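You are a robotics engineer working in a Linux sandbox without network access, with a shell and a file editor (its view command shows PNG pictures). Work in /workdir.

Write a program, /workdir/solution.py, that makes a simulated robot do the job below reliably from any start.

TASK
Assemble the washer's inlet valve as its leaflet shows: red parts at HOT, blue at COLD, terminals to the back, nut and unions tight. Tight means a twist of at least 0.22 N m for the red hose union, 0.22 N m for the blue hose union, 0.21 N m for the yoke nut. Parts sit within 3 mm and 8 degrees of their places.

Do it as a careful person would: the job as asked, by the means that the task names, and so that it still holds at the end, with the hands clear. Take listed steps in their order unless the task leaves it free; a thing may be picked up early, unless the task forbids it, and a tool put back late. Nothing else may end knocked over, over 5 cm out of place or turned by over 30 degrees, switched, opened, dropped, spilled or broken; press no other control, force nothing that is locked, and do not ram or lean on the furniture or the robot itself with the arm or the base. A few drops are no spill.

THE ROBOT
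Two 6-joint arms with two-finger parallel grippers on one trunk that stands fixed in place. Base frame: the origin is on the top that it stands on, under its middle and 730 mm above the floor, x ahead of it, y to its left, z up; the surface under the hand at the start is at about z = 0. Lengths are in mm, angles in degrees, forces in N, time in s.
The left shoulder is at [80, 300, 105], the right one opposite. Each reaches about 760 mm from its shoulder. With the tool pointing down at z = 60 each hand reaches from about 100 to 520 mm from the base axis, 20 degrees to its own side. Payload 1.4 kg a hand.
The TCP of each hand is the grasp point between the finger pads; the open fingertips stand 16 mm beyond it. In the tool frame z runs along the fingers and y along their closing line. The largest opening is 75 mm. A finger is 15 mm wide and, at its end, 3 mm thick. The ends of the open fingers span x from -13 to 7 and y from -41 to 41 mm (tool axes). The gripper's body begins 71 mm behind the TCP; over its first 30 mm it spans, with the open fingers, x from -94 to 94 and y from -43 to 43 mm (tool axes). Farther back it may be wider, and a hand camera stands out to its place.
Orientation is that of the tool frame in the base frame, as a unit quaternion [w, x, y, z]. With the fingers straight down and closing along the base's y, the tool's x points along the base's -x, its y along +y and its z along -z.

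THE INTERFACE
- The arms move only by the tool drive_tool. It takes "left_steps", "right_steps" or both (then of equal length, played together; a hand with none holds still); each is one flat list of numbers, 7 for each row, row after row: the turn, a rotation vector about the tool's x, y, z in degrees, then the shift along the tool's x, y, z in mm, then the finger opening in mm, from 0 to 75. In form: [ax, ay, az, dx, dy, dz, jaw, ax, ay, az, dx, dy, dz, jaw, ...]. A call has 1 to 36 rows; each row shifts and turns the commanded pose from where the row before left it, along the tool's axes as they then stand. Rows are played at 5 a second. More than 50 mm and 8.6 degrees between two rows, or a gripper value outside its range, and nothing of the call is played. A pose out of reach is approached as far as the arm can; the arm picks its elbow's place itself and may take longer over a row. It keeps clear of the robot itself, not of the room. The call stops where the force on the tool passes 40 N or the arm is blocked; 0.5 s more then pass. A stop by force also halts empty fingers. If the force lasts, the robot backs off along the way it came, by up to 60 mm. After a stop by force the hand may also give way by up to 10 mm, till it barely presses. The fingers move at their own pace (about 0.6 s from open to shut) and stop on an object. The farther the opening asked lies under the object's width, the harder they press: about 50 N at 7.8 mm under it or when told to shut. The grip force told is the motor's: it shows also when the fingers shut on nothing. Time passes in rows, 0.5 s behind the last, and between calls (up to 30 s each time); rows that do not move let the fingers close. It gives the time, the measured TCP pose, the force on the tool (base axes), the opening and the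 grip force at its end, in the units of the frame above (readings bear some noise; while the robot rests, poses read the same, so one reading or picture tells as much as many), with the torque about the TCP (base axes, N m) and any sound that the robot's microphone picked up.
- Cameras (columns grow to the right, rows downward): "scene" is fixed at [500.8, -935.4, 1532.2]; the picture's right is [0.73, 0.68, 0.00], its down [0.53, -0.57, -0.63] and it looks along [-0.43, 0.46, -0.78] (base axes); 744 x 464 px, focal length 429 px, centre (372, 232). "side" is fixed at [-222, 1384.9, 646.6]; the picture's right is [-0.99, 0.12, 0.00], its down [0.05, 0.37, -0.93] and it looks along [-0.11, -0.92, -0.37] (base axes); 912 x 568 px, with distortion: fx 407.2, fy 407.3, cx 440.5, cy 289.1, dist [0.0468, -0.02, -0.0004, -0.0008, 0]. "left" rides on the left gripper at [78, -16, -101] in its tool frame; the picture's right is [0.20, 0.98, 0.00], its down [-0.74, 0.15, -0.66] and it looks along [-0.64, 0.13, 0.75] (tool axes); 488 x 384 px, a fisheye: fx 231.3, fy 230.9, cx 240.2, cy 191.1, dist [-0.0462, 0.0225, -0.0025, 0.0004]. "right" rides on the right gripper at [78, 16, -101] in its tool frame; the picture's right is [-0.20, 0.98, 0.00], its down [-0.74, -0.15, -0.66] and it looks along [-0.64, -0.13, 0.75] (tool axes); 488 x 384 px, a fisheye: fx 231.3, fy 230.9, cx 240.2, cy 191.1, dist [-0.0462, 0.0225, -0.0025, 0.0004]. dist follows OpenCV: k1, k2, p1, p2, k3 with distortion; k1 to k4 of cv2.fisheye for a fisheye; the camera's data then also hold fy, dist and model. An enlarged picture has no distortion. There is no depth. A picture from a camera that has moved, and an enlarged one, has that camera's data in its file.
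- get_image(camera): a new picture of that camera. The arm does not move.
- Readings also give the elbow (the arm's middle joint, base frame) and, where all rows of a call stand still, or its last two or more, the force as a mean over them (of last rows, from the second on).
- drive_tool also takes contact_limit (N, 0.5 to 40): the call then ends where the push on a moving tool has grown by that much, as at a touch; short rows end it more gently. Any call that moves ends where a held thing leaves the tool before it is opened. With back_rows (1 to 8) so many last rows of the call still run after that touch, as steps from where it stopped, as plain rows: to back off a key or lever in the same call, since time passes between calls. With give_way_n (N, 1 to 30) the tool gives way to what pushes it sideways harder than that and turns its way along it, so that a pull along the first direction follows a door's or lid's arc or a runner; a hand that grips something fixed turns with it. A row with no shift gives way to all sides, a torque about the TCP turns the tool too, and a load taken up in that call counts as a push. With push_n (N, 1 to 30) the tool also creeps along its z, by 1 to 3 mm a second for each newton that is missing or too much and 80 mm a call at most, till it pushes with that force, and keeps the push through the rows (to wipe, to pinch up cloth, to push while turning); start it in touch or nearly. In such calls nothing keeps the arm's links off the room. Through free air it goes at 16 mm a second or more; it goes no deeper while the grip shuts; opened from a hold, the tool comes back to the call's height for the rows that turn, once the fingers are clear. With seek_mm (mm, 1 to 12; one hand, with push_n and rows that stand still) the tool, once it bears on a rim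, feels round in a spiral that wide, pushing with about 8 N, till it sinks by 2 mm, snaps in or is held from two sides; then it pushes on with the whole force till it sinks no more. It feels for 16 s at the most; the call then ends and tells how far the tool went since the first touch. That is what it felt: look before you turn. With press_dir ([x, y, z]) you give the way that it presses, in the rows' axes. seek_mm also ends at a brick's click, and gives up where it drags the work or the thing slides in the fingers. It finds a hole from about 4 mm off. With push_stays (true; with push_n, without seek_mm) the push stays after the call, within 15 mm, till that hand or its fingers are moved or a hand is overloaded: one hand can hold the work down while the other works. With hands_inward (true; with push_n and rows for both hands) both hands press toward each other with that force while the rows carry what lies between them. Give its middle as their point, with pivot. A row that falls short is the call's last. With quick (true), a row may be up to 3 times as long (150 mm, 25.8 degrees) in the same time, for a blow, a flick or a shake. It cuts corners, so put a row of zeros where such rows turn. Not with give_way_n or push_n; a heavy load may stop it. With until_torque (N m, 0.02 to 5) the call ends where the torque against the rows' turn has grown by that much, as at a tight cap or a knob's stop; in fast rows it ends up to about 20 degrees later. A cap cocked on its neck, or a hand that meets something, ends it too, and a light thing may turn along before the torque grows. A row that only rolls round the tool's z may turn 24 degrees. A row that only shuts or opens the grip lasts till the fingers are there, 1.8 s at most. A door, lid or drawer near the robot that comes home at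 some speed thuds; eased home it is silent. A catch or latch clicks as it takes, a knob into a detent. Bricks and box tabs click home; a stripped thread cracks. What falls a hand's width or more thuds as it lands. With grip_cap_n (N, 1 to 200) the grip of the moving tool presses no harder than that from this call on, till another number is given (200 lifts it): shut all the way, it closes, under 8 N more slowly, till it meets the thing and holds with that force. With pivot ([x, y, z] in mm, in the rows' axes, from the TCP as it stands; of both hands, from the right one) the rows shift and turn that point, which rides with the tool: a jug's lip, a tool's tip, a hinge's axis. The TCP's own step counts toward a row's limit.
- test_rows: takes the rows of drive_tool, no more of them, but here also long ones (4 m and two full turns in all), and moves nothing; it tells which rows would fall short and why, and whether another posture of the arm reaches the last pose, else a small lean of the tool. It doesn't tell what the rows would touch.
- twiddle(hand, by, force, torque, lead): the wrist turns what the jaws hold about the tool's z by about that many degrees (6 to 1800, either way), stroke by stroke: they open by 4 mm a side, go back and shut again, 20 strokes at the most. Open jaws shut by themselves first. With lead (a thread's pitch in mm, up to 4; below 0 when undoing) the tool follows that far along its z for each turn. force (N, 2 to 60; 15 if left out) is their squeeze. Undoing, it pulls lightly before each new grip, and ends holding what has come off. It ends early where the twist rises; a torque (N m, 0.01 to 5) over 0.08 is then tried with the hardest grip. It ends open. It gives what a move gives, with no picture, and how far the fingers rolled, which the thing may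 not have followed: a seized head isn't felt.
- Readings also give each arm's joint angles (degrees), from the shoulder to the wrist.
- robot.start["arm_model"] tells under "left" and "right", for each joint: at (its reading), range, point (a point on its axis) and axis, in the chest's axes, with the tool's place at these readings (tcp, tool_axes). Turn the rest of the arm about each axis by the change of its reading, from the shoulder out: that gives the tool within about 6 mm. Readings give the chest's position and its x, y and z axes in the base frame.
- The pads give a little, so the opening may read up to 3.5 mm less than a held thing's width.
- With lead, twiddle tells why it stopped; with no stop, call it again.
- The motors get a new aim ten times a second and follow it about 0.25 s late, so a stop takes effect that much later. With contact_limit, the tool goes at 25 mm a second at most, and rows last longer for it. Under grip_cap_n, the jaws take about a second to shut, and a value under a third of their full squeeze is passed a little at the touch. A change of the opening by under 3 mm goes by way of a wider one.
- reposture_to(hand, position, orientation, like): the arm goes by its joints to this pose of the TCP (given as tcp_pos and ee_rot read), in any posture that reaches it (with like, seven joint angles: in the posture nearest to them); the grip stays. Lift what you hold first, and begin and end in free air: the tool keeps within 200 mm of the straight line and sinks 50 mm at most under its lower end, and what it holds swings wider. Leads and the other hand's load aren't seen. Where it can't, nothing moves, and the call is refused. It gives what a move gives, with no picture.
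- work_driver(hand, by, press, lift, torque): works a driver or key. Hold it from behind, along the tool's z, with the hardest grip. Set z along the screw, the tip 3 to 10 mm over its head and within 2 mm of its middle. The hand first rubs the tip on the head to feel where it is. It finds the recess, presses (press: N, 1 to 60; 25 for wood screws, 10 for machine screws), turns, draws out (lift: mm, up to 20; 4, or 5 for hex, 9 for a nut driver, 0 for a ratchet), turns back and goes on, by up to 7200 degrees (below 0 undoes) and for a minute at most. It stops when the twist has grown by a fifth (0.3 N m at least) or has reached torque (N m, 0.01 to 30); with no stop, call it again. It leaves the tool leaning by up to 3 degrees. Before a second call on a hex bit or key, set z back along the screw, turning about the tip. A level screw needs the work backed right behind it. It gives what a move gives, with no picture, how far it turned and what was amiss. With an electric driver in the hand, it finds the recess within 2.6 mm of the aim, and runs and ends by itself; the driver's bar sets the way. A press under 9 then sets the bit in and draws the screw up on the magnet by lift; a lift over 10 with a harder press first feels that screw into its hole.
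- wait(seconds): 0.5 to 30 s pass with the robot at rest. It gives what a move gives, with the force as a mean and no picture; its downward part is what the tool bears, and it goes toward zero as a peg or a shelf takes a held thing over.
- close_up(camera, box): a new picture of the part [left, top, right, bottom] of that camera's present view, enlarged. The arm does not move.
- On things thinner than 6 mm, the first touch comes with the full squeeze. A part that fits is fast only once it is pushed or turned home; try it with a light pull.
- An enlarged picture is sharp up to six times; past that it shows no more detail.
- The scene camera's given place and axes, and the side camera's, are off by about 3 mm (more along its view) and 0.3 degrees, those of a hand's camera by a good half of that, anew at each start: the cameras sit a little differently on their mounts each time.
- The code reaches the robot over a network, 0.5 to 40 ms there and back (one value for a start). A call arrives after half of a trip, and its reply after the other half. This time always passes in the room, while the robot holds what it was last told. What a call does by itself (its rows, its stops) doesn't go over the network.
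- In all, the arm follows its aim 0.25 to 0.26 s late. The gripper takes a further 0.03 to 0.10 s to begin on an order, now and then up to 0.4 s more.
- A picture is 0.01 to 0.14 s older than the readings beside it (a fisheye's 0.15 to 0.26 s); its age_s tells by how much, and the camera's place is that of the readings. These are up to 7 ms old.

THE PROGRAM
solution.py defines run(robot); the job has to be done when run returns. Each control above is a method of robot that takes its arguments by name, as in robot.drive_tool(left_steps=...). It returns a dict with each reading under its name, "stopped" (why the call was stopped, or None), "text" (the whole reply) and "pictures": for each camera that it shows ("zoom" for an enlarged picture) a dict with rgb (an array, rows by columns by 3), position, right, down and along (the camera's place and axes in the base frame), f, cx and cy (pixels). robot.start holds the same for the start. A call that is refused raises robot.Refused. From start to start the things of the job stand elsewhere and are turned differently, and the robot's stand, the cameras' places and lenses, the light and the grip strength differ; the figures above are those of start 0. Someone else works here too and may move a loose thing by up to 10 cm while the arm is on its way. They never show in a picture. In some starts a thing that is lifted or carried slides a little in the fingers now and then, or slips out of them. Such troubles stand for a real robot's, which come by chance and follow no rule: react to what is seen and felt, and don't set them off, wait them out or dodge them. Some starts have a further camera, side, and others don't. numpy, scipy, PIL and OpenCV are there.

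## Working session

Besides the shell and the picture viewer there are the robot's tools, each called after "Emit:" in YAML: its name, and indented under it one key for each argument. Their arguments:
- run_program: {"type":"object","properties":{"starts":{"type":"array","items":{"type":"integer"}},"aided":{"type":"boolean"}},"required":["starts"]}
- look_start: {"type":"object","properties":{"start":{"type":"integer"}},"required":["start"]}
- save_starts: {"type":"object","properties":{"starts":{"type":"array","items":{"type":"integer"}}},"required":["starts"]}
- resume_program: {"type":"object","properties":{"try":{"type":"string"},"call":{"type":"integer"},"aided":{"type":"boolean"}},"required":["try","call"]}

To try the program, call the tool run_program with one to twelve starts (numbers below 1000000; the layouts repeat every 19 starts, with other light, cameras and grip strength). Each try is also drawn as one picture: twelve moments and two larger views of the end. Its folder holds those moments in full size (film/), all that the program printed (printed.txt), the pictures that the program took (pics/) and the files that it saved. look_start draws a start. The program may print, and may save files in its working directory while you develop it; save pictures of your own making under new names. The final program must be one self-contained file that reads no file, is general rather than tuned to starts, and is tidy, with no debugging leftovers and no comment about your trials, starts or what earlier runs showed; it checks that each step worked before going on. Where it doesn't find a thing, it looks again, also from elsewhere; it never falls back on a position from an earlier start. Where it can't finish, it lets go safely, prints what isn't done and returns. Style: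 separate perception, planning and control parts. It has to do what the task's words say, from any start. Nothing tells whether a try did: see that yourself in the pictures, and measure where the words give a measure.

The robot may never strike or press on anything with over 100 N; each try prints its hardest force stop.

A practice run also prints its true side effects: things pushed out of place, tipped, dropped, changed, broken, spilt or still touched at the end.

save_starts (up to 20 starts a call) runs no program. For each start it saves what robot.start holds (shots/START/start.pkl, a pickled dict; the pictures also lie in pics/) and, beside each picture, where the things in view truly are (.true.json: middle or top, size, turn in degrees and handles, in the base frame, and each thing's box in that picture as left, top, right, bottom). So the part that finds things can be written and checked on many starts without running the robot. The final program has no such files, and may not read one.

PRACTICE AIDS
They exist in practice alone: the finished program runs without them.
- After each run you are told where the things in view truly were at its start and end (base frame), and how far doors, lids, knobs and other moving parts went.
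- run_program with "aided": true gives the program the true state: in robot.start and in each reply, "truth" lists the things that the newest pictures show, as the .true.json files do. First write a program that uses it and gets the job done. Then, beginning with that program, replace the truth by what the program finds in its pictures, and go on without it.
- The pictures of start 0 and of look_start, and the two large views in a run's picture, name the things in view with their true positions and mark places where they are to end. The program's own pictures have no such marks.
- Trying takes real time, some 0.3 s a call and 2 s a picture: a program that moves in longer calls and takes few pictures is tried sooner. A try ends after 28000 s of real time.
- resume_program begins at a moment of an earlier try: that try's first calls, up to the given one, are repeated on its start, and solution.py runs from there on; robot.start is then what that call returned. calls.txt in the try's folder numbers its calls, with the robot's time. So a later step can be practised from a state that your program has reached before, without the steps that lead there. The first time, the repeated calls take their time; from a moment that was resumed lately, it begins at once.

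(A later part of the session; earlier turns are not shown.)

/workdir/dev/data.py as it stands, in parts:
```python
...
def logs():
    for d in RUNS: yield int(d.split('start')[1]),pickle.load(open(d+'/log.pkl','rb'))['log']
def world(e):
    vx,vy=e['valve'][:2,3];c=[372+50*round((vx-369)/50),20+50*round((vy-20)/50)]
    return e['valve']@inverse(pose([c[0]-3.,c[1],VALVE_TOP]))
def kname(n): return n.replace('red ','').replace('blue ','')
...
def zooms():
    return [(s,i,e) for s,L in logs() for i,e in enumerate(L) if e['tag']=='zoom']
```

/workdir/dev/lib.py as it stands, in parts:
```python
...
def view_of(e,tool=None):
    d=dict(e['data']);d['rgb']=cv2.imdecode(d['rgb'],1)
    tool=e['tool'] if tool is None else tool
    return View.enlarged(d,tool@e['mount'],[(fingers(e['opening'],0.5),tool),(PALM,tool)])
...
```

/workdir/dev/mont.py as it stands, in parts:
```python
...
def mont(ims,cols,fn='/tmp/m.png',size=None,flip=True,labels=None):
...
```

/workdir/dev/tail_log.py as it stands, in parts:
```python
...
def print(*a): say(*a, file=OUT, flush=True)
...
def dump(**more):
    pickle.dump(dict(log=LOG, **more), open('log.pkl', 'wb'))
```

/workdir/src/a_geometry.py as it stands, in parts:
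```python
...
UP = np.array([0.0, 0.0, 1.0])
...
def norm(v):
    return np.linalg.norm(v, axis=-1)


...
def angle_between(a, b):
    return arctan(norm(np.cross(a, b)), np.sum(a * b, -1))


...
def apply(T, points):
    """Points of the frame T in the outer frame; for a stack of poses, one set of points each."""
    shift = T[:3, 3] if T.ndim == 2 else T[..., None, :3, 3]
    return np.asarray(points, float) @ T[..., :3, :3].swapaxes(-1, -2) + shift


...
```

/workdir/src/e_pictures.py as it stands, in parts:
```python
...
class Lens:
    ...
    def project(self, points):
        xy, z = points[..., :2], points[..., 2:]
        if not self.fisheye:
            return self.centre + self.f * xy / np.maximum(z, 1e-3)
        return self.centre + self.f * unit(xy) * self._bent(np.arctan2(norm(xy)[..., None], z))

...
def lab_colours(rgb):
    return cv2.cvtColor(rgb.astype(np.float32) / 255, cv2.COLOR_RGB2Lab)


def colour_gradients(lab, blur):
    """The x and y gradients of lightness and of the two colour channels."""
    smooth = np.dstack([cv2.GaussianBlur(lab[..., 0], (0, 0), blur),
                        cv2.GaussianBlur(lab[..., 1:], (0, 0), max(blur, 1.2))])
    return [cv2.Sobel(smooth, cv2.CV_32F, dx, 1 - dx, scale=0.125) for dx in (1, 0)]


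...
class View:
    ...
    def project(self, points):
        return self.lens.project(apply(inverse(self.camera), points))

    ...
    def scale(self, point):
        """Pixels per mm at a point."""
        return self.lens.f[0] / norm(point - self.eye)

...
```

```bash
cd /workdir; cat dev/x5.py dev/tail_log.py dev/lib.py dev/data.py dev/show.py dev/pm.py build.sh
```

```text
SEEN = {}
def kind_named(n): return ([k for k in KINDS if k.name == n] + [None])[0]
def truth_pose(t):
    k=t['name'];R=turn('z',t['yaw']+90) if 'coil' in k else turn('z',t['yaw']+30)
    c=np.array(t['centre'],float)-(R@[7.5,0,0] if k.endswith('coil') else 0);c[2]=t['foot_top_z'][0]
    return pose(c,R)
def examine(self, arm, view):
    STACK.append('zoom'); ZOOM = False
    for t in list(SPY[0].truth):
        if 'valve' in t['name']: SEEN[t['name']] = t
        P = np.array(t['centre'], float); key = (t['name'], round(P[0] / 10), round(P[1] / 10))
        if kind_named(t['name']) and key not in SEEN and view.shows(P + 12 * np.r_[np.eye(3), -np.eye(3)]).all():
            SEEN[key] = t
    STACK.pop()
Scout.examine = examine
def true_state(*names):
    print('    TRUE', [(t['name'], t['centre'], t['yaw'], t['tilt'], t['foot_top_z']) for t in SPY[0].truth if t['name'] in names and norm(np.array(t['centre']) - STATION[0].bench.valve[:3, 3]) < 120])
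def install(hands, step):
    station, bench, scout = hands.station, hands.bench, hands.scout
    seat = bench.seat(step); parts = [t for t in bench.loose(step.kind) if not t.tilted]
    if not parts: return print('== skipped', step.name)
    part = min(parts, key=lambda t: norm(t.middle - seat[:3, 3] - [0, step.seat[1, 3] * 5, 0]))
    for k in range(3):
        tr = plan_transfer(station.arms, bench, part, step, Relief(bench.shapes(part))); arm = tr.arm; other = station.other(arm)
        print('==', step.name, arm.name, tr.final, 'lean', round(180 - tilt(tr.grip)), 'stroke', tr.stroke, arm.readings_for(tr.goal @ tr.grip).round(), clock())
        if not tr.final or (part.middle - bench.valve[:3, 3])[1] * other.side > 20: station.park(other)
        else: station.post(other)
        hands.pick(part, tr)
        if tr.final: break
        hands.set_down(arm, tr.goal)
    hands.insert(step, tr); true_state(step.kind.name)
    if step.twist:
        hands.screw(step, tr); STACK.append('probe')
        for k in range(PROBE):
            if k % 2 == 0: other.close_up(part.middle, 150); true_state(step.kind.name, 'valve body')
            arm.swivel(bench.seat(step), -2.5, rest=2, **arm.pushing(8))
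            if arm.twist_about(bench.seat(step)) > 1.3: break
        STACK.pop()
    hands.withdraw(step, tr); part.pose = bench.entrance(step) @ spin(heading((inverse(seat) @ part.pose)[:3, 0])); STACK.append('seated')
    scout.measure_at_valve(arm, part, doubt((1.5, 1.5, 1.5 + step.drop / 4), 3), 8); part.step = step; STACK.pop()
    print('   seated at', difference(part.pose, bench.seat(step))); true_state(step.kind.name, 'valve body')
PROBE = 10
def experiment(robot):
    global INSERT_FORCE
    station = Station(robot); scout = Scout(station); hands = Hands(station, scout)
    scout.get_bearings(); print('bearings', clock()); bench = station.bench
    scout.survey(search_points(bench, 80)); print('survey', clock(), len(SEEN))
    vx, vy = bench.valve[:2, 3]; v = SEEN.get('valve body', dict(centre=[372 + 50 * round((vx - 369) / 50), 20 + 50 * round((vy - 20) / 50)])); W = bench.valve @ inverse(pose([v['centre'][0] - 3., v['centre'][1], VALVE_TOP]))
    for key, t in SEEN.items():
        if kind_named(t['name']):
            bench.things.append(Thing(kind_named(t['name']), W @ truth_pose(t))); bench.things[-1].tilted = t['tilt'] > 3
    print(len(bench.things)); dump()
    for i in TODO:
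        try: install(hands, STEPS[i])
        except Trouble as e:
            print('TROUBLE', e)
            for arm in station.arms:
                if arm.load: arm.let_go(60)
                station.park(arm)
def run(robot):
    try: experiment(Spy(robot))
    except Exception: print(traceback.format_exc())
    print('end', clock()); dump()


# ---- development only ----
import pickle, time, traceback
np.set_printoptions(precision=2, suppress=True, linewidth=170)
LOG, NCALL, CALLS, STACK, T0 = [], [0], [], ['-'], time.time()
say, OUT = print, open('out.txt', 'w')
def print(*a): say(*a, file=OUT, flush=True)
class Spy:
    def __init__(s, robot):
        s.robot, s.start, s.Refused, s.base, s.t = robot, robot.start, robot.Refused, 0, 0
        s.truth = robot.start.get('truth', []); SPY.append(s)
    def __getattr__(s, name):
        def call(**kw):
            NCALL[0] += 1
            s.last = r = getattr(s.robot, name)(**kw)
            if 't' in r: s.t = r['t']
            if 'pictures' in r and r['pictures']: s.truth = r.get('truth', [])
            if r.get('stopped'): print('      [%d] stopped:' % (s.base + NCALL[0]), 'touch' if 'as much as was asked' in r['stopped'] else r['stopped'][:110])
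            lines = [l for l in r.get('text', '').split('\n') if not l.startswith(('left_', 'right_', 't:', 'chest')) and 'joints allow' not in l and l != r.get('stopped')]
            if lines and name not in ('get_image', 'close_up'): print('      [%d]' % (s.base + NCALL[0]), name, ' | '.join(lines)[:300])
            return r
        return call
SPY, STATION = [], []
def info(arm): return f"F {arm.read('contact_force')} M {arm.read('ft_torque')} w {arm.opening} ff {arm.read('finger_force')}"
def wrap_method(cls, name, after=None, before=None, tag=False):
    method = getattr(cls, name)
    def wrapped(self, *a, **k):
        if tag: STACK.append(name)
        try:
            state = before(self, *a, **k) if before else None
            r = method(self, *a, **k)
            if after: after(self, r, state, *a, **k)
            return r
        finally:
            if tag: STACK.pop()
    setattr(cls, name, wrapped)
def _picture(arm, v, _, *a):
    data = dict(list(arm.robot.last['pictures'].values())[0])
    data['rgb'] = cv2.imencode('.png', np.ascontiguousarray(data['rgb']), [cv2.IMWRITE_PNG_COMPRESSION, 1])[1]
    b = STATION[0].bench; o = STATION[0].other(arm)
    LOG.append(dict(tag=STACK[-1], data=data, side=arm.side, q=arm.q, opening=arm.opening, mount=arm.mount, tool=arm.tool, call=NCALL[0], t=arm.robot.t,
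                    other=(o.q, o.tool, o.opening), valve=b and b.valve, board=b and b.board, truth=arm.robot.last.get('truth'), args=a, fits=[],
                    things=b and [(t.kind.name, t.pose, t.step and STEPS.index(t.step)) for t in b.things]))
    v.index = len(LOG) - 1
wrap_method(Arm, 'close_up', _picture)
wrap_method(Station, '__init__', lambda s, *a: STATION.append(s))
def _line(arm, r, _, goal, *a, **k):
    if STACK[-1] in ('insert', 'set_down', 'screw') or k.get('contact_limit'): print('     line', STACK[-1], difference(arm.tool, goal), info(arm))
wrap_method(Arm, 'line', _line)
wrap_method(Arm, 'squeeze', lambda arm, *a: print('     shut', info(arm)))
wrap_method(Arm, 'swivel', lambda arm, r, T, axis, deg, **k: print('     swivel', round(deg, 1), '->', round(difference(arm.tool, T)[5], 1), 'twist', round(arm.twist_about(axis), 2), info(arm), arm.load and difference(arm.load.pose, axis)[:3]), lambda arm, *a, **k: arm.tool)
_best_fit = best_fit
def best_fit(shape, guess, views, *a):
    f = _best_fit(shape, guess, views, *a)
    name = ([k.name for k in KINDS if k.shape is shape] + ['valve'])[0]
    idx = [getattr(v, 'index', -1) for v in views]
    print('    fit', STACK[-1], name, idx, round(f.score, 2), difference(f.pose, guess))
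    for v in views:
        if hasattr(v, 'index'): LOG[v.index]['fits'].append((name, f.pose, v.camera, f.score, idx))
    return f
for _n in ('get_bearings', 'survey', 'examine'): wrap_method(Scout, _n, tag=True)
for _n in ('pick', 'check_load', 'set_down', 'insert', 'withdraw', 'screw'): wrap_method(Hands, _n, tag=True)
def clock(): return f'call {NCALL[0]} t {SPY[0].t} real {time.time() - T0:.0f} cpu {time.process_time():.0f} pics {len(LOG)}'
def dump(**more):
    pickle.dump(dict(log=LOG, **more), open('log.pkl', 'wb'))
import sys,pickle,os,time,glob,json
for f in sorted(glob.glob('/workdir/src/*.py')): exec(compile(open(f).read(),f,'exec'))
from mont import *
np.set_printoptions(precision=2,suppress=True,linewidth=170)
def load_start(s): return pickle.load(open(f'/workdir/shots/{s%19}/start.pkl','rb'))
class FakeRobot:
    def __init__(s,n): s.start=load_start(n)
def overlay(view,items,scale=1,col=(0,255,0)):
    im=cv2.resize(view.rgb,None,fx=scale,fy=scale,interpolation=cv2.INTER_CUBIC)
    for shape,T in items:
        for u in view.outline(shape,T,3/scale/view.scale(T[:3,3]))[1]:
            x,y=np.round((u+.5)*scale-.5).astype(int); im[y,x]=col
    return im
def truth(s):
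    out={}
    for f in glob.glob(f'/workdir/shots/{s%19}/pics/*.true.json'):
        for t in json.load(open(f))['things']: out[(t['name'],tuple(t['centre']))]=t
    return list(out.values())
def load_log(name):
    D=pickle.load(open(glob.glob(f'/workdir/runs/{name}*/log.pkl')[0],'rb'))
    return D
def view_of(e,tool=None):
    d=dict(e['data']);d['rgb']=cv2.imdecode(d['rgb'],1)
    tool=e['tool'] if tool is None else tool
    return View.enlarged(d,tool@e['mount'],[(fingers(e['opening'],0.5),tool),(PALM,tool)])
def recalibrate(D):
    class F: pass
    cal=Calibration();S=D['sightings'];cal.sightings=list(S[:-1]);cal.valve=D['valve']
    side,q,seen,w=S[-1];f=F();f.pose=cal.tool(side,q)@seen;f.information=w.T@w*4
    cal.learn(side,q,f);return cal
def ortho(views,V,z,xs,ys,res=1.0):
    X,Y=np.meshgrid(np.arange(*xs,res),np.arange(*ys,res),indexing='ij')
    P=apply(V,np.stack([X.ravel(),Y.ravel(),0*X.ravel()],1));P[:,2]=z
    best=np.zeros(len(P));out=np.zeros((len(P),3),np.uint8)
    for v in views:
        ok=v.shows(P);d=v.eye-P;q=ok*v.lens.f[0]/norm(d)*unit(d)[:,2]**4
        uv=np.float32(v.project(P)).reshape(*X.shape,2);im=cv2.remap(v.rgb,uv[...,0],uv[...,1],cv2.INTER_LINEAR).reshape(-1,3)
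        m=q>best;out[m]=im[m];best[m]=q[m]
    im=out.reshape(*X.shape,3)[::-1,::-1].copy()
    for x in range(int(np.ceil(xs[0]/50))*50,xs[1],50):
        r=int((xs[1]-x)/res)-1;im[r,::6]=(0,255,0);cv2.putText(im,str(x),(2,r),0,.45,(255,255,0),1)
    for y in range(int(np.ceil(ys[0]/50))*50,ys[1],50):
        c=int((ys[1]-y)/res)-1;im[::6,c]=(0,255,0);cv2.putText(im,str(y),(c,12),0,.45,(255,255,0),1)
    return im
from lib import *
RUNS=sorted(glob.glob('/workdir/runs/02[123]_start*'),key=lambda d:int(d.split('start')[1]))
def logs():
    for d in RUNS: yield int(d.split('start')[1]),pickle.load(open(d+'/log.pkl','rb'))['log']
def world(e):
    vx,vy=e['valve'][:2,3];c=[372+50*round((vx-369)/50),20+50*round((vy-20)/50)]
    return e['valve']@inverse(pose([c[0]-3.,c[1],VALVE_TOP]))
def kname(n): return n.replace('red ','').replace('blue ','')
def tpose(t):
    k=t['name'];R=turn('z',t['yaw']+90) if 'coil' in k else turn('z',t['yaw']+30)
    c=np.array(t['centre'],float)-(R@[7.5,0,0] if k.endswith('coil') else 0);c[2]=t['foot_top_z'][0]
    return pose(c,R)
def zooms():
    return [(s,i,e) for s,L in logs() for i,e in enumerate(L) if e['tag']=='zoom']
from lib import *
# show.py run/i,j:k run/... [-c cols] [-s size] [-n]
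A=sys.argv[1:];opt=lambda f,d:int(A[A.index(f)+1]) if f in A else d
SH={k.name:k.shape for k in KINDS};SH['valve']=VALVE
ims=[];lab=[]
for arg in [a for a in A if 'start' in a]:
    run,_,ids=arg.partition('/');L=pickle.load(open(f'/workdir/runs/{run}/log.pkl','rb'))['log']
    if not ids:
        print(' '.join(f"{i}:{e['tag']}"+('/'+e['fits'][-1][0].split()[-1][:5] if e.get('fits') else '') for i,e in enumerate(L)));continue
    for a in ids.split(','):
        for i in (range(*map(int,a.split(':'))) if ':' in a else [int(a)]):
            e=L[i];v=view_of(e)
            im=overlay(v,[(SH[n],v.camera@inverse(cam)@T) for n,T,cam,*_ in e['fits'][-2:] if '-n' not in A])*v.valid[...,None]
            h,w=im.shape[:2];m=min(h,w,560);im=im[(h-m)//2:(h+m)//2,(w-m)//2:(w+m)//2]
            ims.append(im);lab.append(f"{run[-2:]}/{i} {e['tag']} "+' '.join(f'{f[3]:.2f}' for f in e['fits'][-2:]))
if ims: mont(ims,opt('-c',4),size=opt('-s',400),labels=lab)
from lib import *
M={}
M['diaphragm']=(dict(r=13,h=7.4,cr=8.3,H=15.05,b=5.35,c=0.5),lambda p:Shape([lathe([(p['r'],0),(p['r'],p['h'])],'black'),lathe([(p['cr'],p['h']),(p['cr'],p['H']-p['c']),(p['cr']-p['c'],p['H']),(p['b'],p['H']),(p['b'],p['h'])],'white')],[circle(p['cr'],p['h']),circle(p['b'],p['H']),circle(p['b'],p['h'])]))
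M['plunger']=(dict(r=5,H=28,c=.8,c0=.8),lambda p:Shape([lathe([(p['r']-p['c0'],0),(p['r'],p['c0']),(p['r'],p['H']-p['c']),(p['r']-p['c'],p['H'])],'steel')],[circle(p['r'],p['H']-p['c'])]))
M['plunger guide']=(dict(r=16,h=4,tr=11,th=38,tc=1.,tcz=2.,pr=4.7,H=46,c=1,cz=2.5),lambda p:Shape([lathe([(p['r'],0),(p['r'],p['h']),(p['tr'],p['h']),(p['tr'],p['th']-p['tcz']),(p['tr']-p['tc'],p['th']),(p['pr'],p['th']),(p['pr'],p['H']-p['cz']),(p['pr']-p['c'],p['H'])],'yellow')],[circle(p['r'],p['h']),circle(p['tr']-p['tc'],p['th'])]))
def strainer(p):
    zs=[p['z0']+k*p['dz'] for k in range(4)]
    return Shape([lathe([(p['ri'],0),(p['ri'],p['H'])],'steel')]+[lathe([(p['r'],z),(p['r'],z+p['t'])],'white') for z in zs],[circle(p['ri'],p['H'])]+[circle(p['ri'],z+p['t']) for z in zs[:3]])
M['strainer']=(dict(r=8.5,H=31,ri=7.9,z0=.5,dz=9.5,t=1.4),strainer)
M['hose washer']=(dict(r=12.5,ri=8.7,H=3.5,c=.5),lambda p:Shape([lathe([(p['ri'],0),(p['r'],0),(p['r'],p['H']-p['c']),(p['r']-p['c'],p['H']),(p['ri'],p['H']),(p['ri'],0.01)],'orange')],[circle(p['ri'],p['H']),circle(p['ri'],0.02)]))
M['hose union']=(dict(r=17.8,h=15,c=2.,cz=2.5,dr=13.6,dz=21,nr=6,bz=24,b2=7.2,b1z=26,b2z=38.5,tr=5.9,H=45,bi=4.4,r0=17.8,ri=14),lambda p:Shape([lathe([(p['r0'],0),(p['r'],p['h']),(p['r']-p['c'],p['h']+p['cz'])],'red'),lathe([(p['dr'],p['h']+p['cz']),(p['dr'],p['dz']),(p['nr'],p['bz']),(p['b2'],p['b1z']),(p['b2'],p['b2z']),(p['tr'],p['H'])],'brass')],[circle(p['dr'],p['dz']),circle(p['bi'],p['H']),circle(p['ri'],0)]))
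M['yoke nut']=(dict(r=13.4,a=.75,z0=6,h=15.3,c=1.6,cr=8,H=17,ir=5.5,ia=.35,b=3.2),lambda p:Shape([Solid([circle(p['cr'],0),circle(p['cr'],p['z0']),circle(p['r'],p['z0'],lobes=p['a']),circle(p['r'],p['h'],lobes=p['a']),circle(p['r']-p['c'],p['H'],lobes=p['a'])],'black')],[circle(p['ir'],p['H'],lobes=p['ia']),circle(p['b'],p['H'])]))
M['coil']=(dict(w=19,cr=5,H=33.7,b=11.9,f=.5,ty=10.1,tx=25.4,t0=14,t1=26),lambda p:Shape([Solid([rounded(p['w']-d,p['w']-d,p['cr']-d,z) for d,z in((p['f'],0),(0,p['f']),(0,p['H']-p['f']),(p['f'],p['H']))],'red'),box((19,p['tx']),(-p['ty'],p['ty']),(p['t0'],p['t1']),'black')],[circle(p['b'],p['H']),rounded(p['w']-.2,p['w']-.2,p['cr'],p['H']-.1)]))
M['coil yoke']=(dict(l=62,w=13,H=4,hy=40,hr=5.45,c=3.4),lambda p:Shape([box((-p['w'],p['w']),(-p['l'],p['l']),(p['H']-.3,p['H']),'steel')],[circle(p['hr'],p['H'],0,p['hy']),circle(p['hr'],p['H'],0,-p['hy']),circle(p['c'],p['H'])]))
def kind(n): return n.replace('red ','').replace('blue ','')
def truth_pose(t):
    k=kind(t['name']);R=turn('z',t['yaw']+90) if k in('coil','coil yoke') else turn('z',t['yaw'])
    c=np.array(t['centre'],float)-(R@[7.5,0,0] if k=='coil' else 0);c[2]=t['foot_top_z'][0]
    return pose(c,R)
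def ori_maps(view,cell):
    im=cv2.resize(view.rgb,None,fx=1/cell,fy=1/cell,interpolation=cv2.INTER_AREA)
    gx,gy=colour_gradients(lab_colours(im),.7)
    return [np.pad(saturating(np.maximum(norm(gx*cos(a)+gy*sin(a))-1.5*norm(gy*cos(a)-gx*sin(a)),0),2),60) for a in range(0,180,15)]
def search(sh,view,Ts,rng=20):
    sc=view.scale(Ts[0][:3,3]);cell=max(1,round(sc*.7));R=min(59,int(rng*sc/cell))
    maps=ori_maps(view,cell);res=[]
    for T in Ts:
        P,uv,n,w=view.outline(sh,T,2.)
        if len(P)<10: continue
        c=np.round((uv+.5)/cell-.5).astype(int)+60;b=np.round(heading(n)/15).astype(int)%12
        S=np.zeros((2*R+1,2*R+1),np.float32)
        for (x,y),k,ww in zip(c,b,w): S+=ww*maps[k][y-R:y+R+1,x-R:x+R+1]
        S/=w.sum()+1e-9;j,i=np.unravel_index(S.argmax(),S.shape)
        ray=view.rays(view.project(T[:3,3])+np.array([i-R,j-R])*cell)
        res.append((S.max(),pose(view.eye+ray*norm(T[:3,3]-view.eye),T[:3,:3])))
    res.sort(key=lambda r:-r[0]);return res
#!/bin/bash
cd /workdir; cat src/*.py "$@" > solution.py; python3 -c "compile(open('solution.py').read(),'s','exec')"; wc -l solution.py
```

```bash
cd /workdir/dev; export OMP_NUM_THREADS=1 OPENBLAS_NUM_THREADS=1; cat mont.py; cat > w1.py <<'E'
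from data import *
for s,L in logs():
    print(s,len([e for e in L if e['tag']=='survey']),len([e for e in L if e['tag']=='zoom']),[view_of(e).rgb.shape for e in L if e['tag']=='survey'][:2],L[-1]['data']['rgb'].shape, L[-1].keys() if s==0 else '')
    if s==3:
        T=[e for e in L if e['tag']=='survey']
        mont([view_of(e).rgb for e in T[:12]],4,size=480)
        print([e['thing'] for e in L if e['tag']=='zoom'][:2])
E
python3 w1.py
```

```text
import cv2,numpy as np
def mont(ims,cols,fn='/tmp/m.png',size=None,flip=True,labels=None):
    out=[]
    for i,x in enumerate(ims):
        if flip: x=x[::-1,::-1]
        x=np.ascontiguousarray(x)
        if size: x=cv2.resize(x,None,fx=size/x.shape[1],fy=size/x.shape[1],interpolation=cv2.INTER_AREA if size<x.shape[1] else cv2.INTER_CUBIC)
        if labels: cv2.putText(x,str(labels[i]),(3,16),0,0.5,(0,0,0),3); cv2.putText(x,str(labels[i]),(3,16),0,0.5,(255,255,0),1)
        out.append(x)
    H=max(x.shape[0] for x in out);W=max(x.shape[1] for x in out)
    rows=(len(out)+cols-1)//cols
    M=np.zeros((rows*H,cols*W,3),np.uint8)
    for i,x in enumerate(out): M[i//cols*H:i//cols*H+x.shape[0],i%cols*W:i%cols*W+x.shape[1]]=x
    cv2.imwrite(fn,M[:,:,::-1])
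0 34 16 [(625, 623, 3), (456, 657, 3)] (360323,) dict_keys(['tag', 'data', 'side', 'q', 'opening', 'mount', 'tool', 'call', 't', 'other', 'valve', 'board', 'truth', 'args', 'fits', 'things'])
1 28 16 [(629, 628, 3), (459, 658, 3)] (334040,) 
2 35 16 [(471, 660, 3), (772, 419, 3)] (303085,) 
3 29 16 [(752, 446, 3), (450, 642, 3)] (309910,) 
[{'name': 'red coil', 'centre': [348.0, -261.0, 29.0], 'size': [38.0, 53.0, 34.0], 'yaw': -90.0, 'tilt': 0, 'foot_top_z': [12.0, 47.0]}, {'name': 'strainer', 'centre': [292.0, -390.0, 28.0], 'size': [17.0, 17.0, 31.0], 'yaw': -73.0, 'tilt': 0, 'foot_top_z': [12.0, 43.0]}]
4 32 16 [(783, 427, 3), (468, 623, 3)] (365123,) 
5 27 16 [(633, 631, 3), (464, 650, 3)] (314706,) 
6 29 16 [(749, 447, 3), (450, 642, 3)] (259509,) 
7 30 16 [(633, 631, 3), (462, 658, 3)] (262453,) 
8 31 16 [(464, 654, 3), (684, 682, 3)] (325600,) 
9 30 16 [(625, 624, 3), (458, 657, 3)] (285054,) 
10 30 16 [(678, 678, 3), (449, 656, 3)] (327644,) 
11 35 16 [(626, 624, 3), (457, 658, 3)] (345889,) 
12 34 16 [(636, 635, 3), (459, 659, 3)] (367663,) 
13 33 16 [(715, 451, 3), (445, 654, 3)] (357789,) 
14 26 16 [(627, 625, 3), (458, 658, 3)] (338801,) 
15 29 16 [(627, 625, 3), (459, 658, 3)] (316249,) 
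16 33 16 [(468, 659, 3), (761, 424, 3)] (268095,) 
17 29 16 [(741, 449, 3), (449, 652, 3)] (307289,) 
18 28 16 [(705, 449, 3), (448, 646, 3)] (349780,) 
```

View /tmp/m.png

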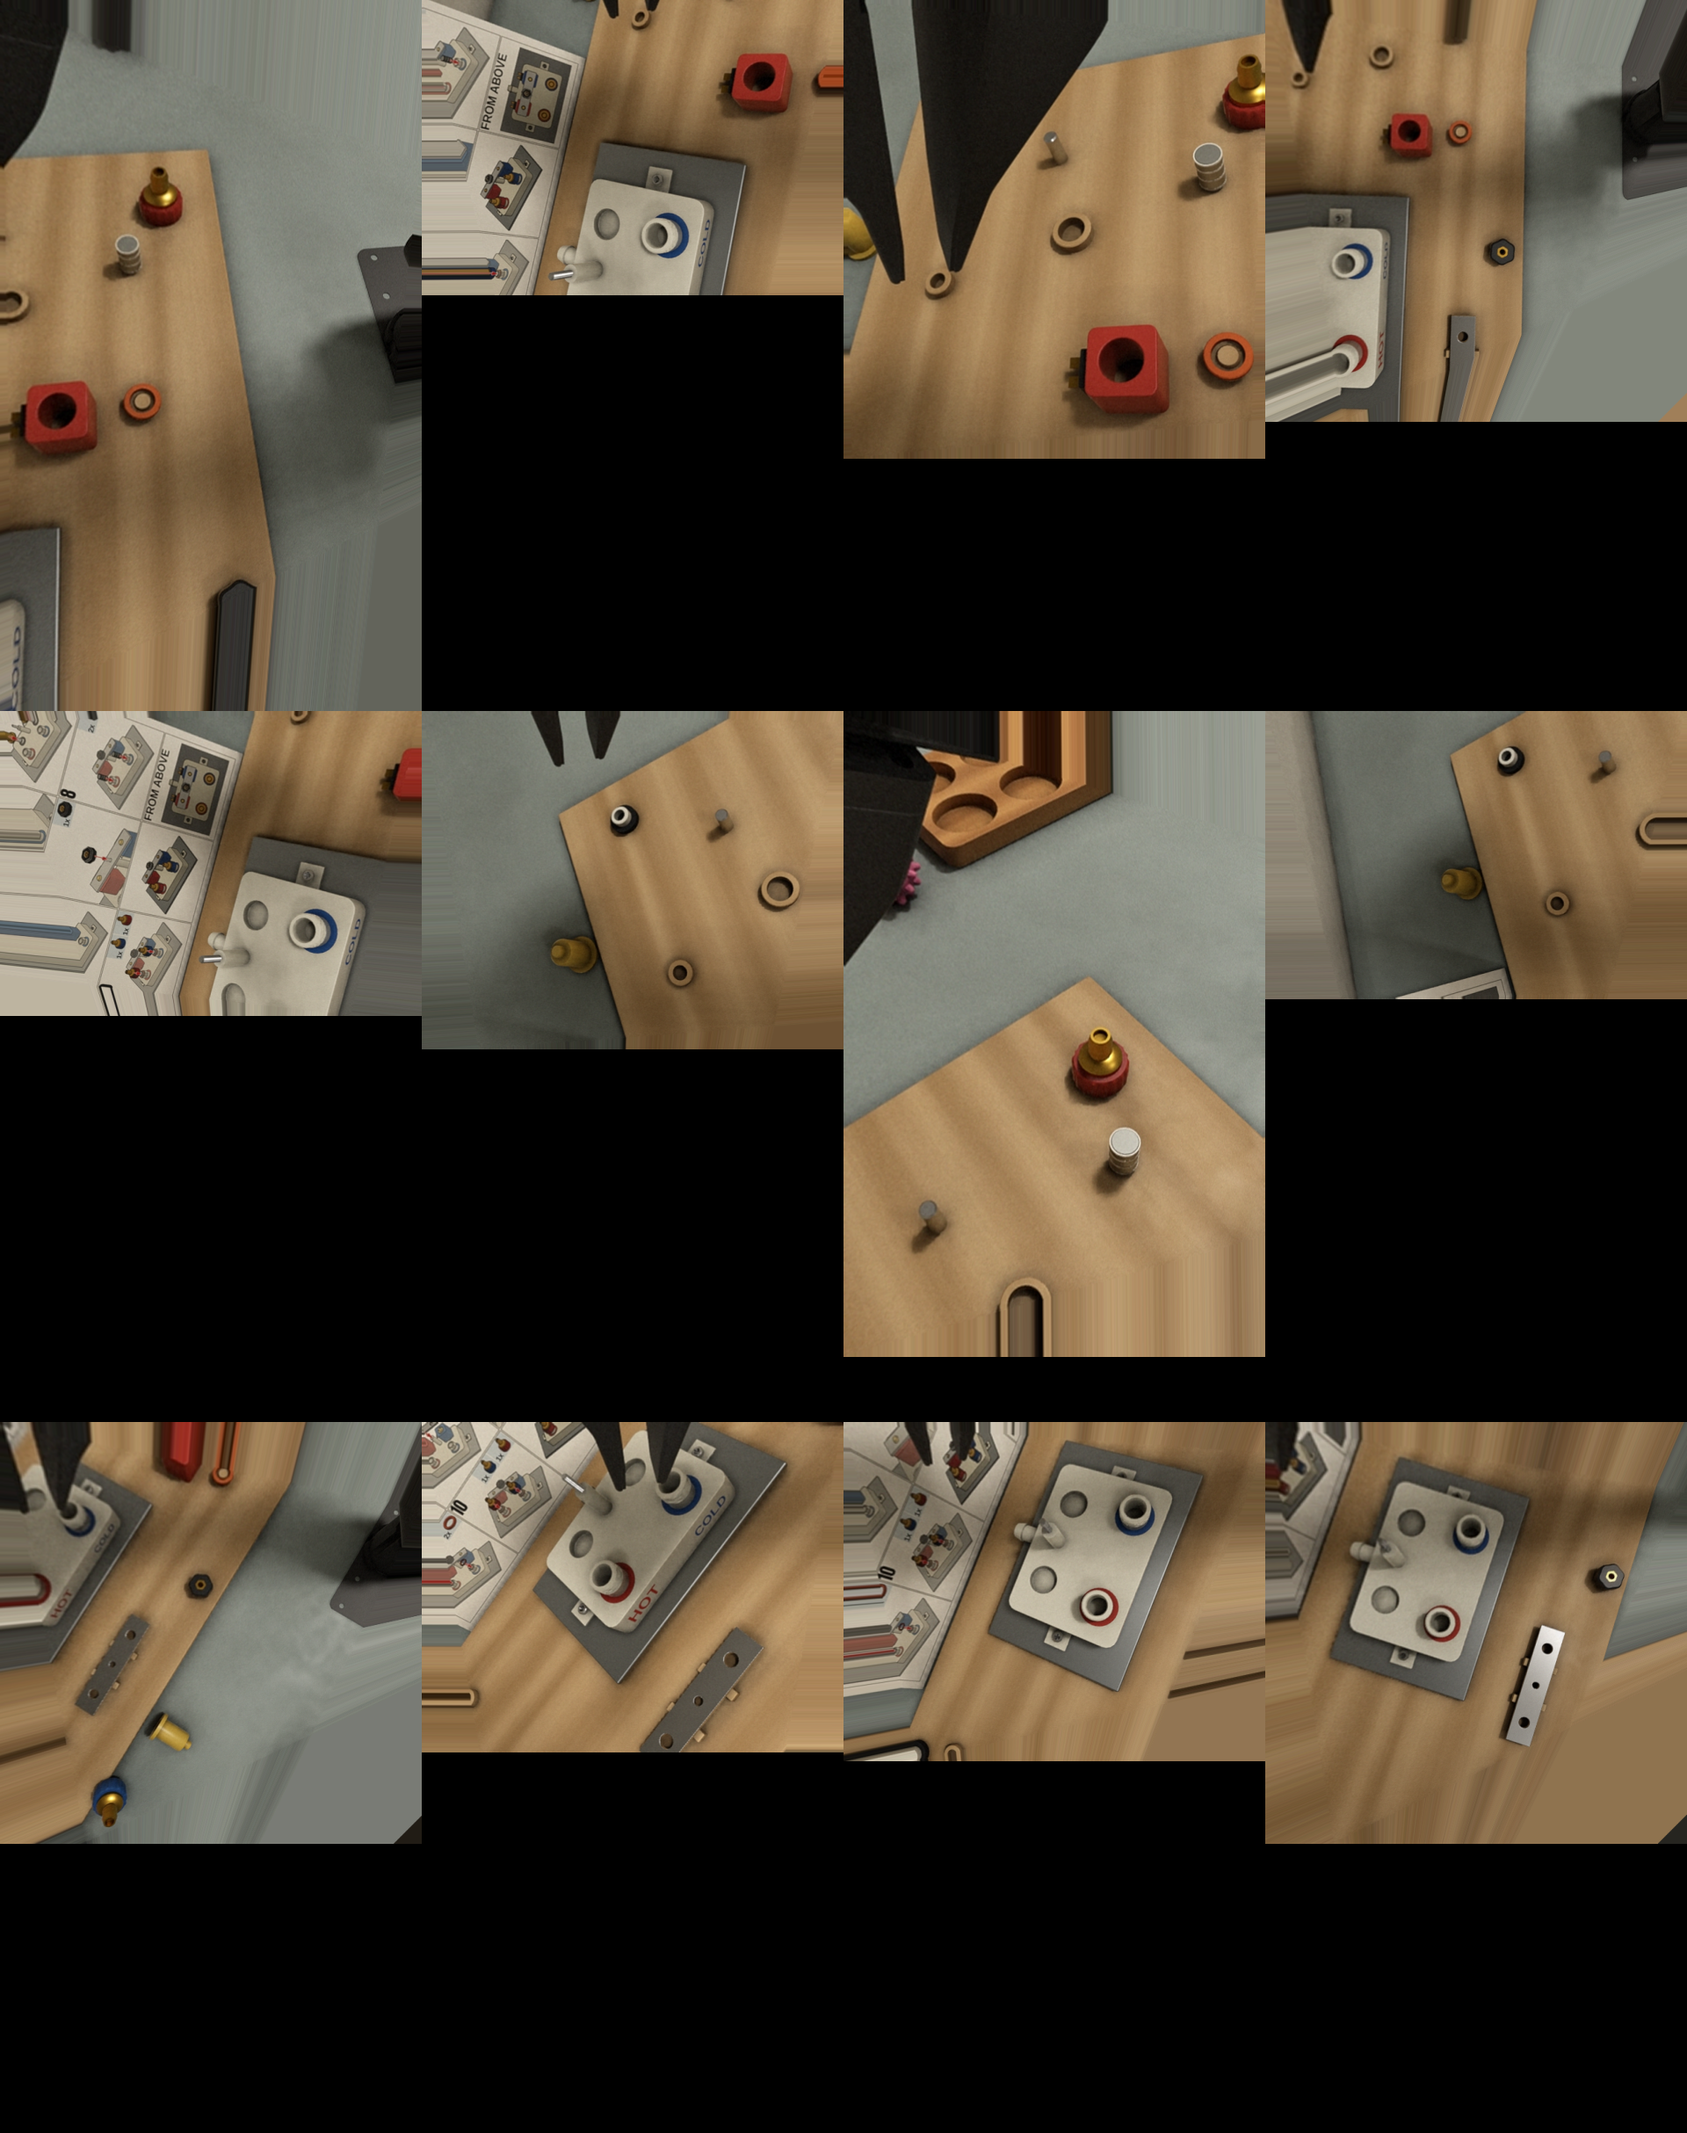

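```bash
cd /workdir/dev; export OMP_NUM_THREADS=1 OPENBLAS_NUM_THREADS=1; cat > w2.py <<'E'
from data import *
Z=zooms()
for e in Z: 
    for k in ('truth','things','fits'): e[2].pop(k,None)
pickle.dump(Z,open('/tmp/Z.pkl','wb'))
ims=[];lab=[]
for s,i,e in Z:
    t=e['thing']
    if t['name'] in('plunger',):
        v=view_of(e);P=apply(world(e),t['centre']);u=v.project(P);r=v.scale(P)*26
        ims.append(cv2.getRectSubPix(v.rgb,(int(2*r),int(2*r)),tuple(map(float,u))));lab.append(f"{s} {v.scale(P):.1f} {angle_between(v.eye-P,UP):.0f}")
mont(ims,10,size=170,labels=lab)
E
python3 w2.py
```

```text
(no output)
```

View /tmp/m.png

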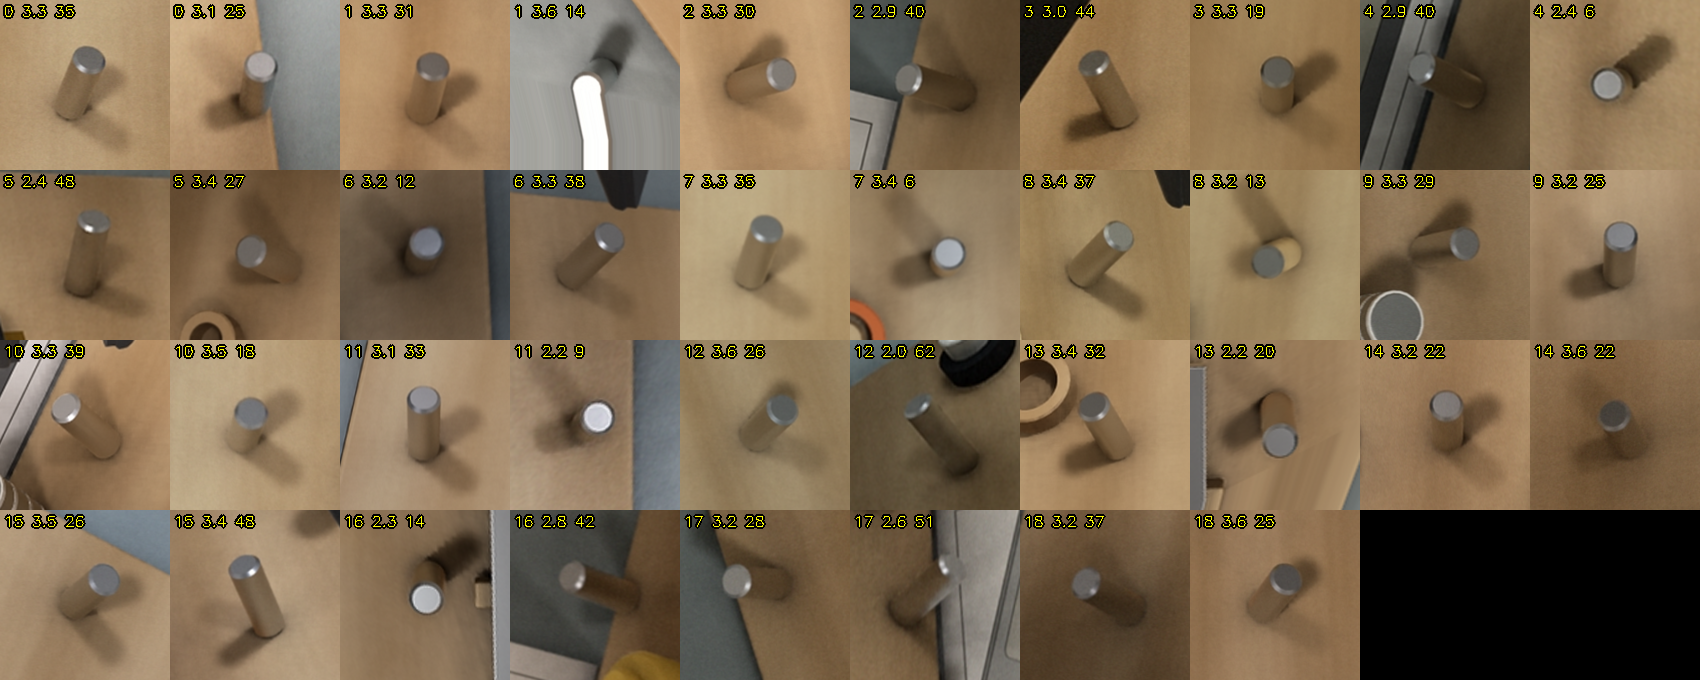

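```bash
cd /workdir/dev; export OMP_NUM_THREADS=1 OPENBLAS_NUM_THREADS=1; cat > w3.py <<'E'
from data import *
Z=pickle.load(open('/tmp/Z.pkl','rb'))
import collections
D=collections.defaultdict(list)
for s,i,e in Z:
    t=e['thing']
    if t['tilt']<3: D[kname(t['name'])].append(int(t['foot_top_z'][0]))
for k,v in D.items(): print(k,collections.Counter(v))
print([(s,e['thing']['centre'],e['thing']['yaw']) for s,i,e in Z if e['thing']['name']=='coil yoke'][:6])
N=[]
for s,i,e in Z[::4]:
    v=view_of(e);gx,gy=colour_gradients(lab_colours(v.rgb),.7);m=np.hypot(norm(gx),norm(gy))[v.valid>0]
    N.append((np.percentile(m,25),np.percentile(m,50),np.median(lab_colours(v.rgb)[...,0])))
print(np.percentile(N,[0,10,50,90,100],axis=0))
L=pickle.load(open('/workdir/runs/024_start4/log.pkl','rb'))['log'];N=[]
for e in L[45:]:
    v=view_of(e);gx,gy=colour_gradients(lab_colours(v.rgb),.7);m=np.hypot(norm(gx),norm(gy))[v.valid>0]
    N.append((np.percentile(m,25),np.percentile(m,50),np.median(lab_colours(v.rgb)[...,0])))
print(np.percentile(N,[0,10,50,90,100],axis=0))
E
python3 w3.py
```

```text
plunger guide Counter({12: 29, 0: 5})
hose washer Counter({20: 38})
coil yoke Counter({20: 19})
diaphragm Counter({12: 30, 0: 2})
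strainer Counter({12: 33, 0: 4})
plunger Counter({12: 37, 0: 1})
coil Counter({12: 27, 0: 4})
yoke nut Counter({12: 13, 0: 3})
hose union Counter({12: 31, 0: 1})
[(0, [279.0, 95.0, 22.0], -90.0), (1, [279.0, 195.0, 22.0], -90.0), (2, [279.0, 95.0, 22.0], -90.0), (3, [279.0, -5.0, 22.0], -90.0), (4, [279.0, -5.0, 22.0], -90.0), (5, [229.0, 145.0, 22.0], -90.0)]
[[ 0.17  0.23 34.99]
 [ 0.18  0.25 44.89]
 [ 0.27  0.37 55.25]
 [ 0.36  0.48 62.55]
 [ 0.39  0.53 69.43]]
[[ 0.22  0.3  24.55]
 [ 0.24  0.33 29.5 ]
 [ 0.27  0.39 35.03]
 [ 0.42  0.64 51.39]
 [ 0.43  0.65 52.48]]
```

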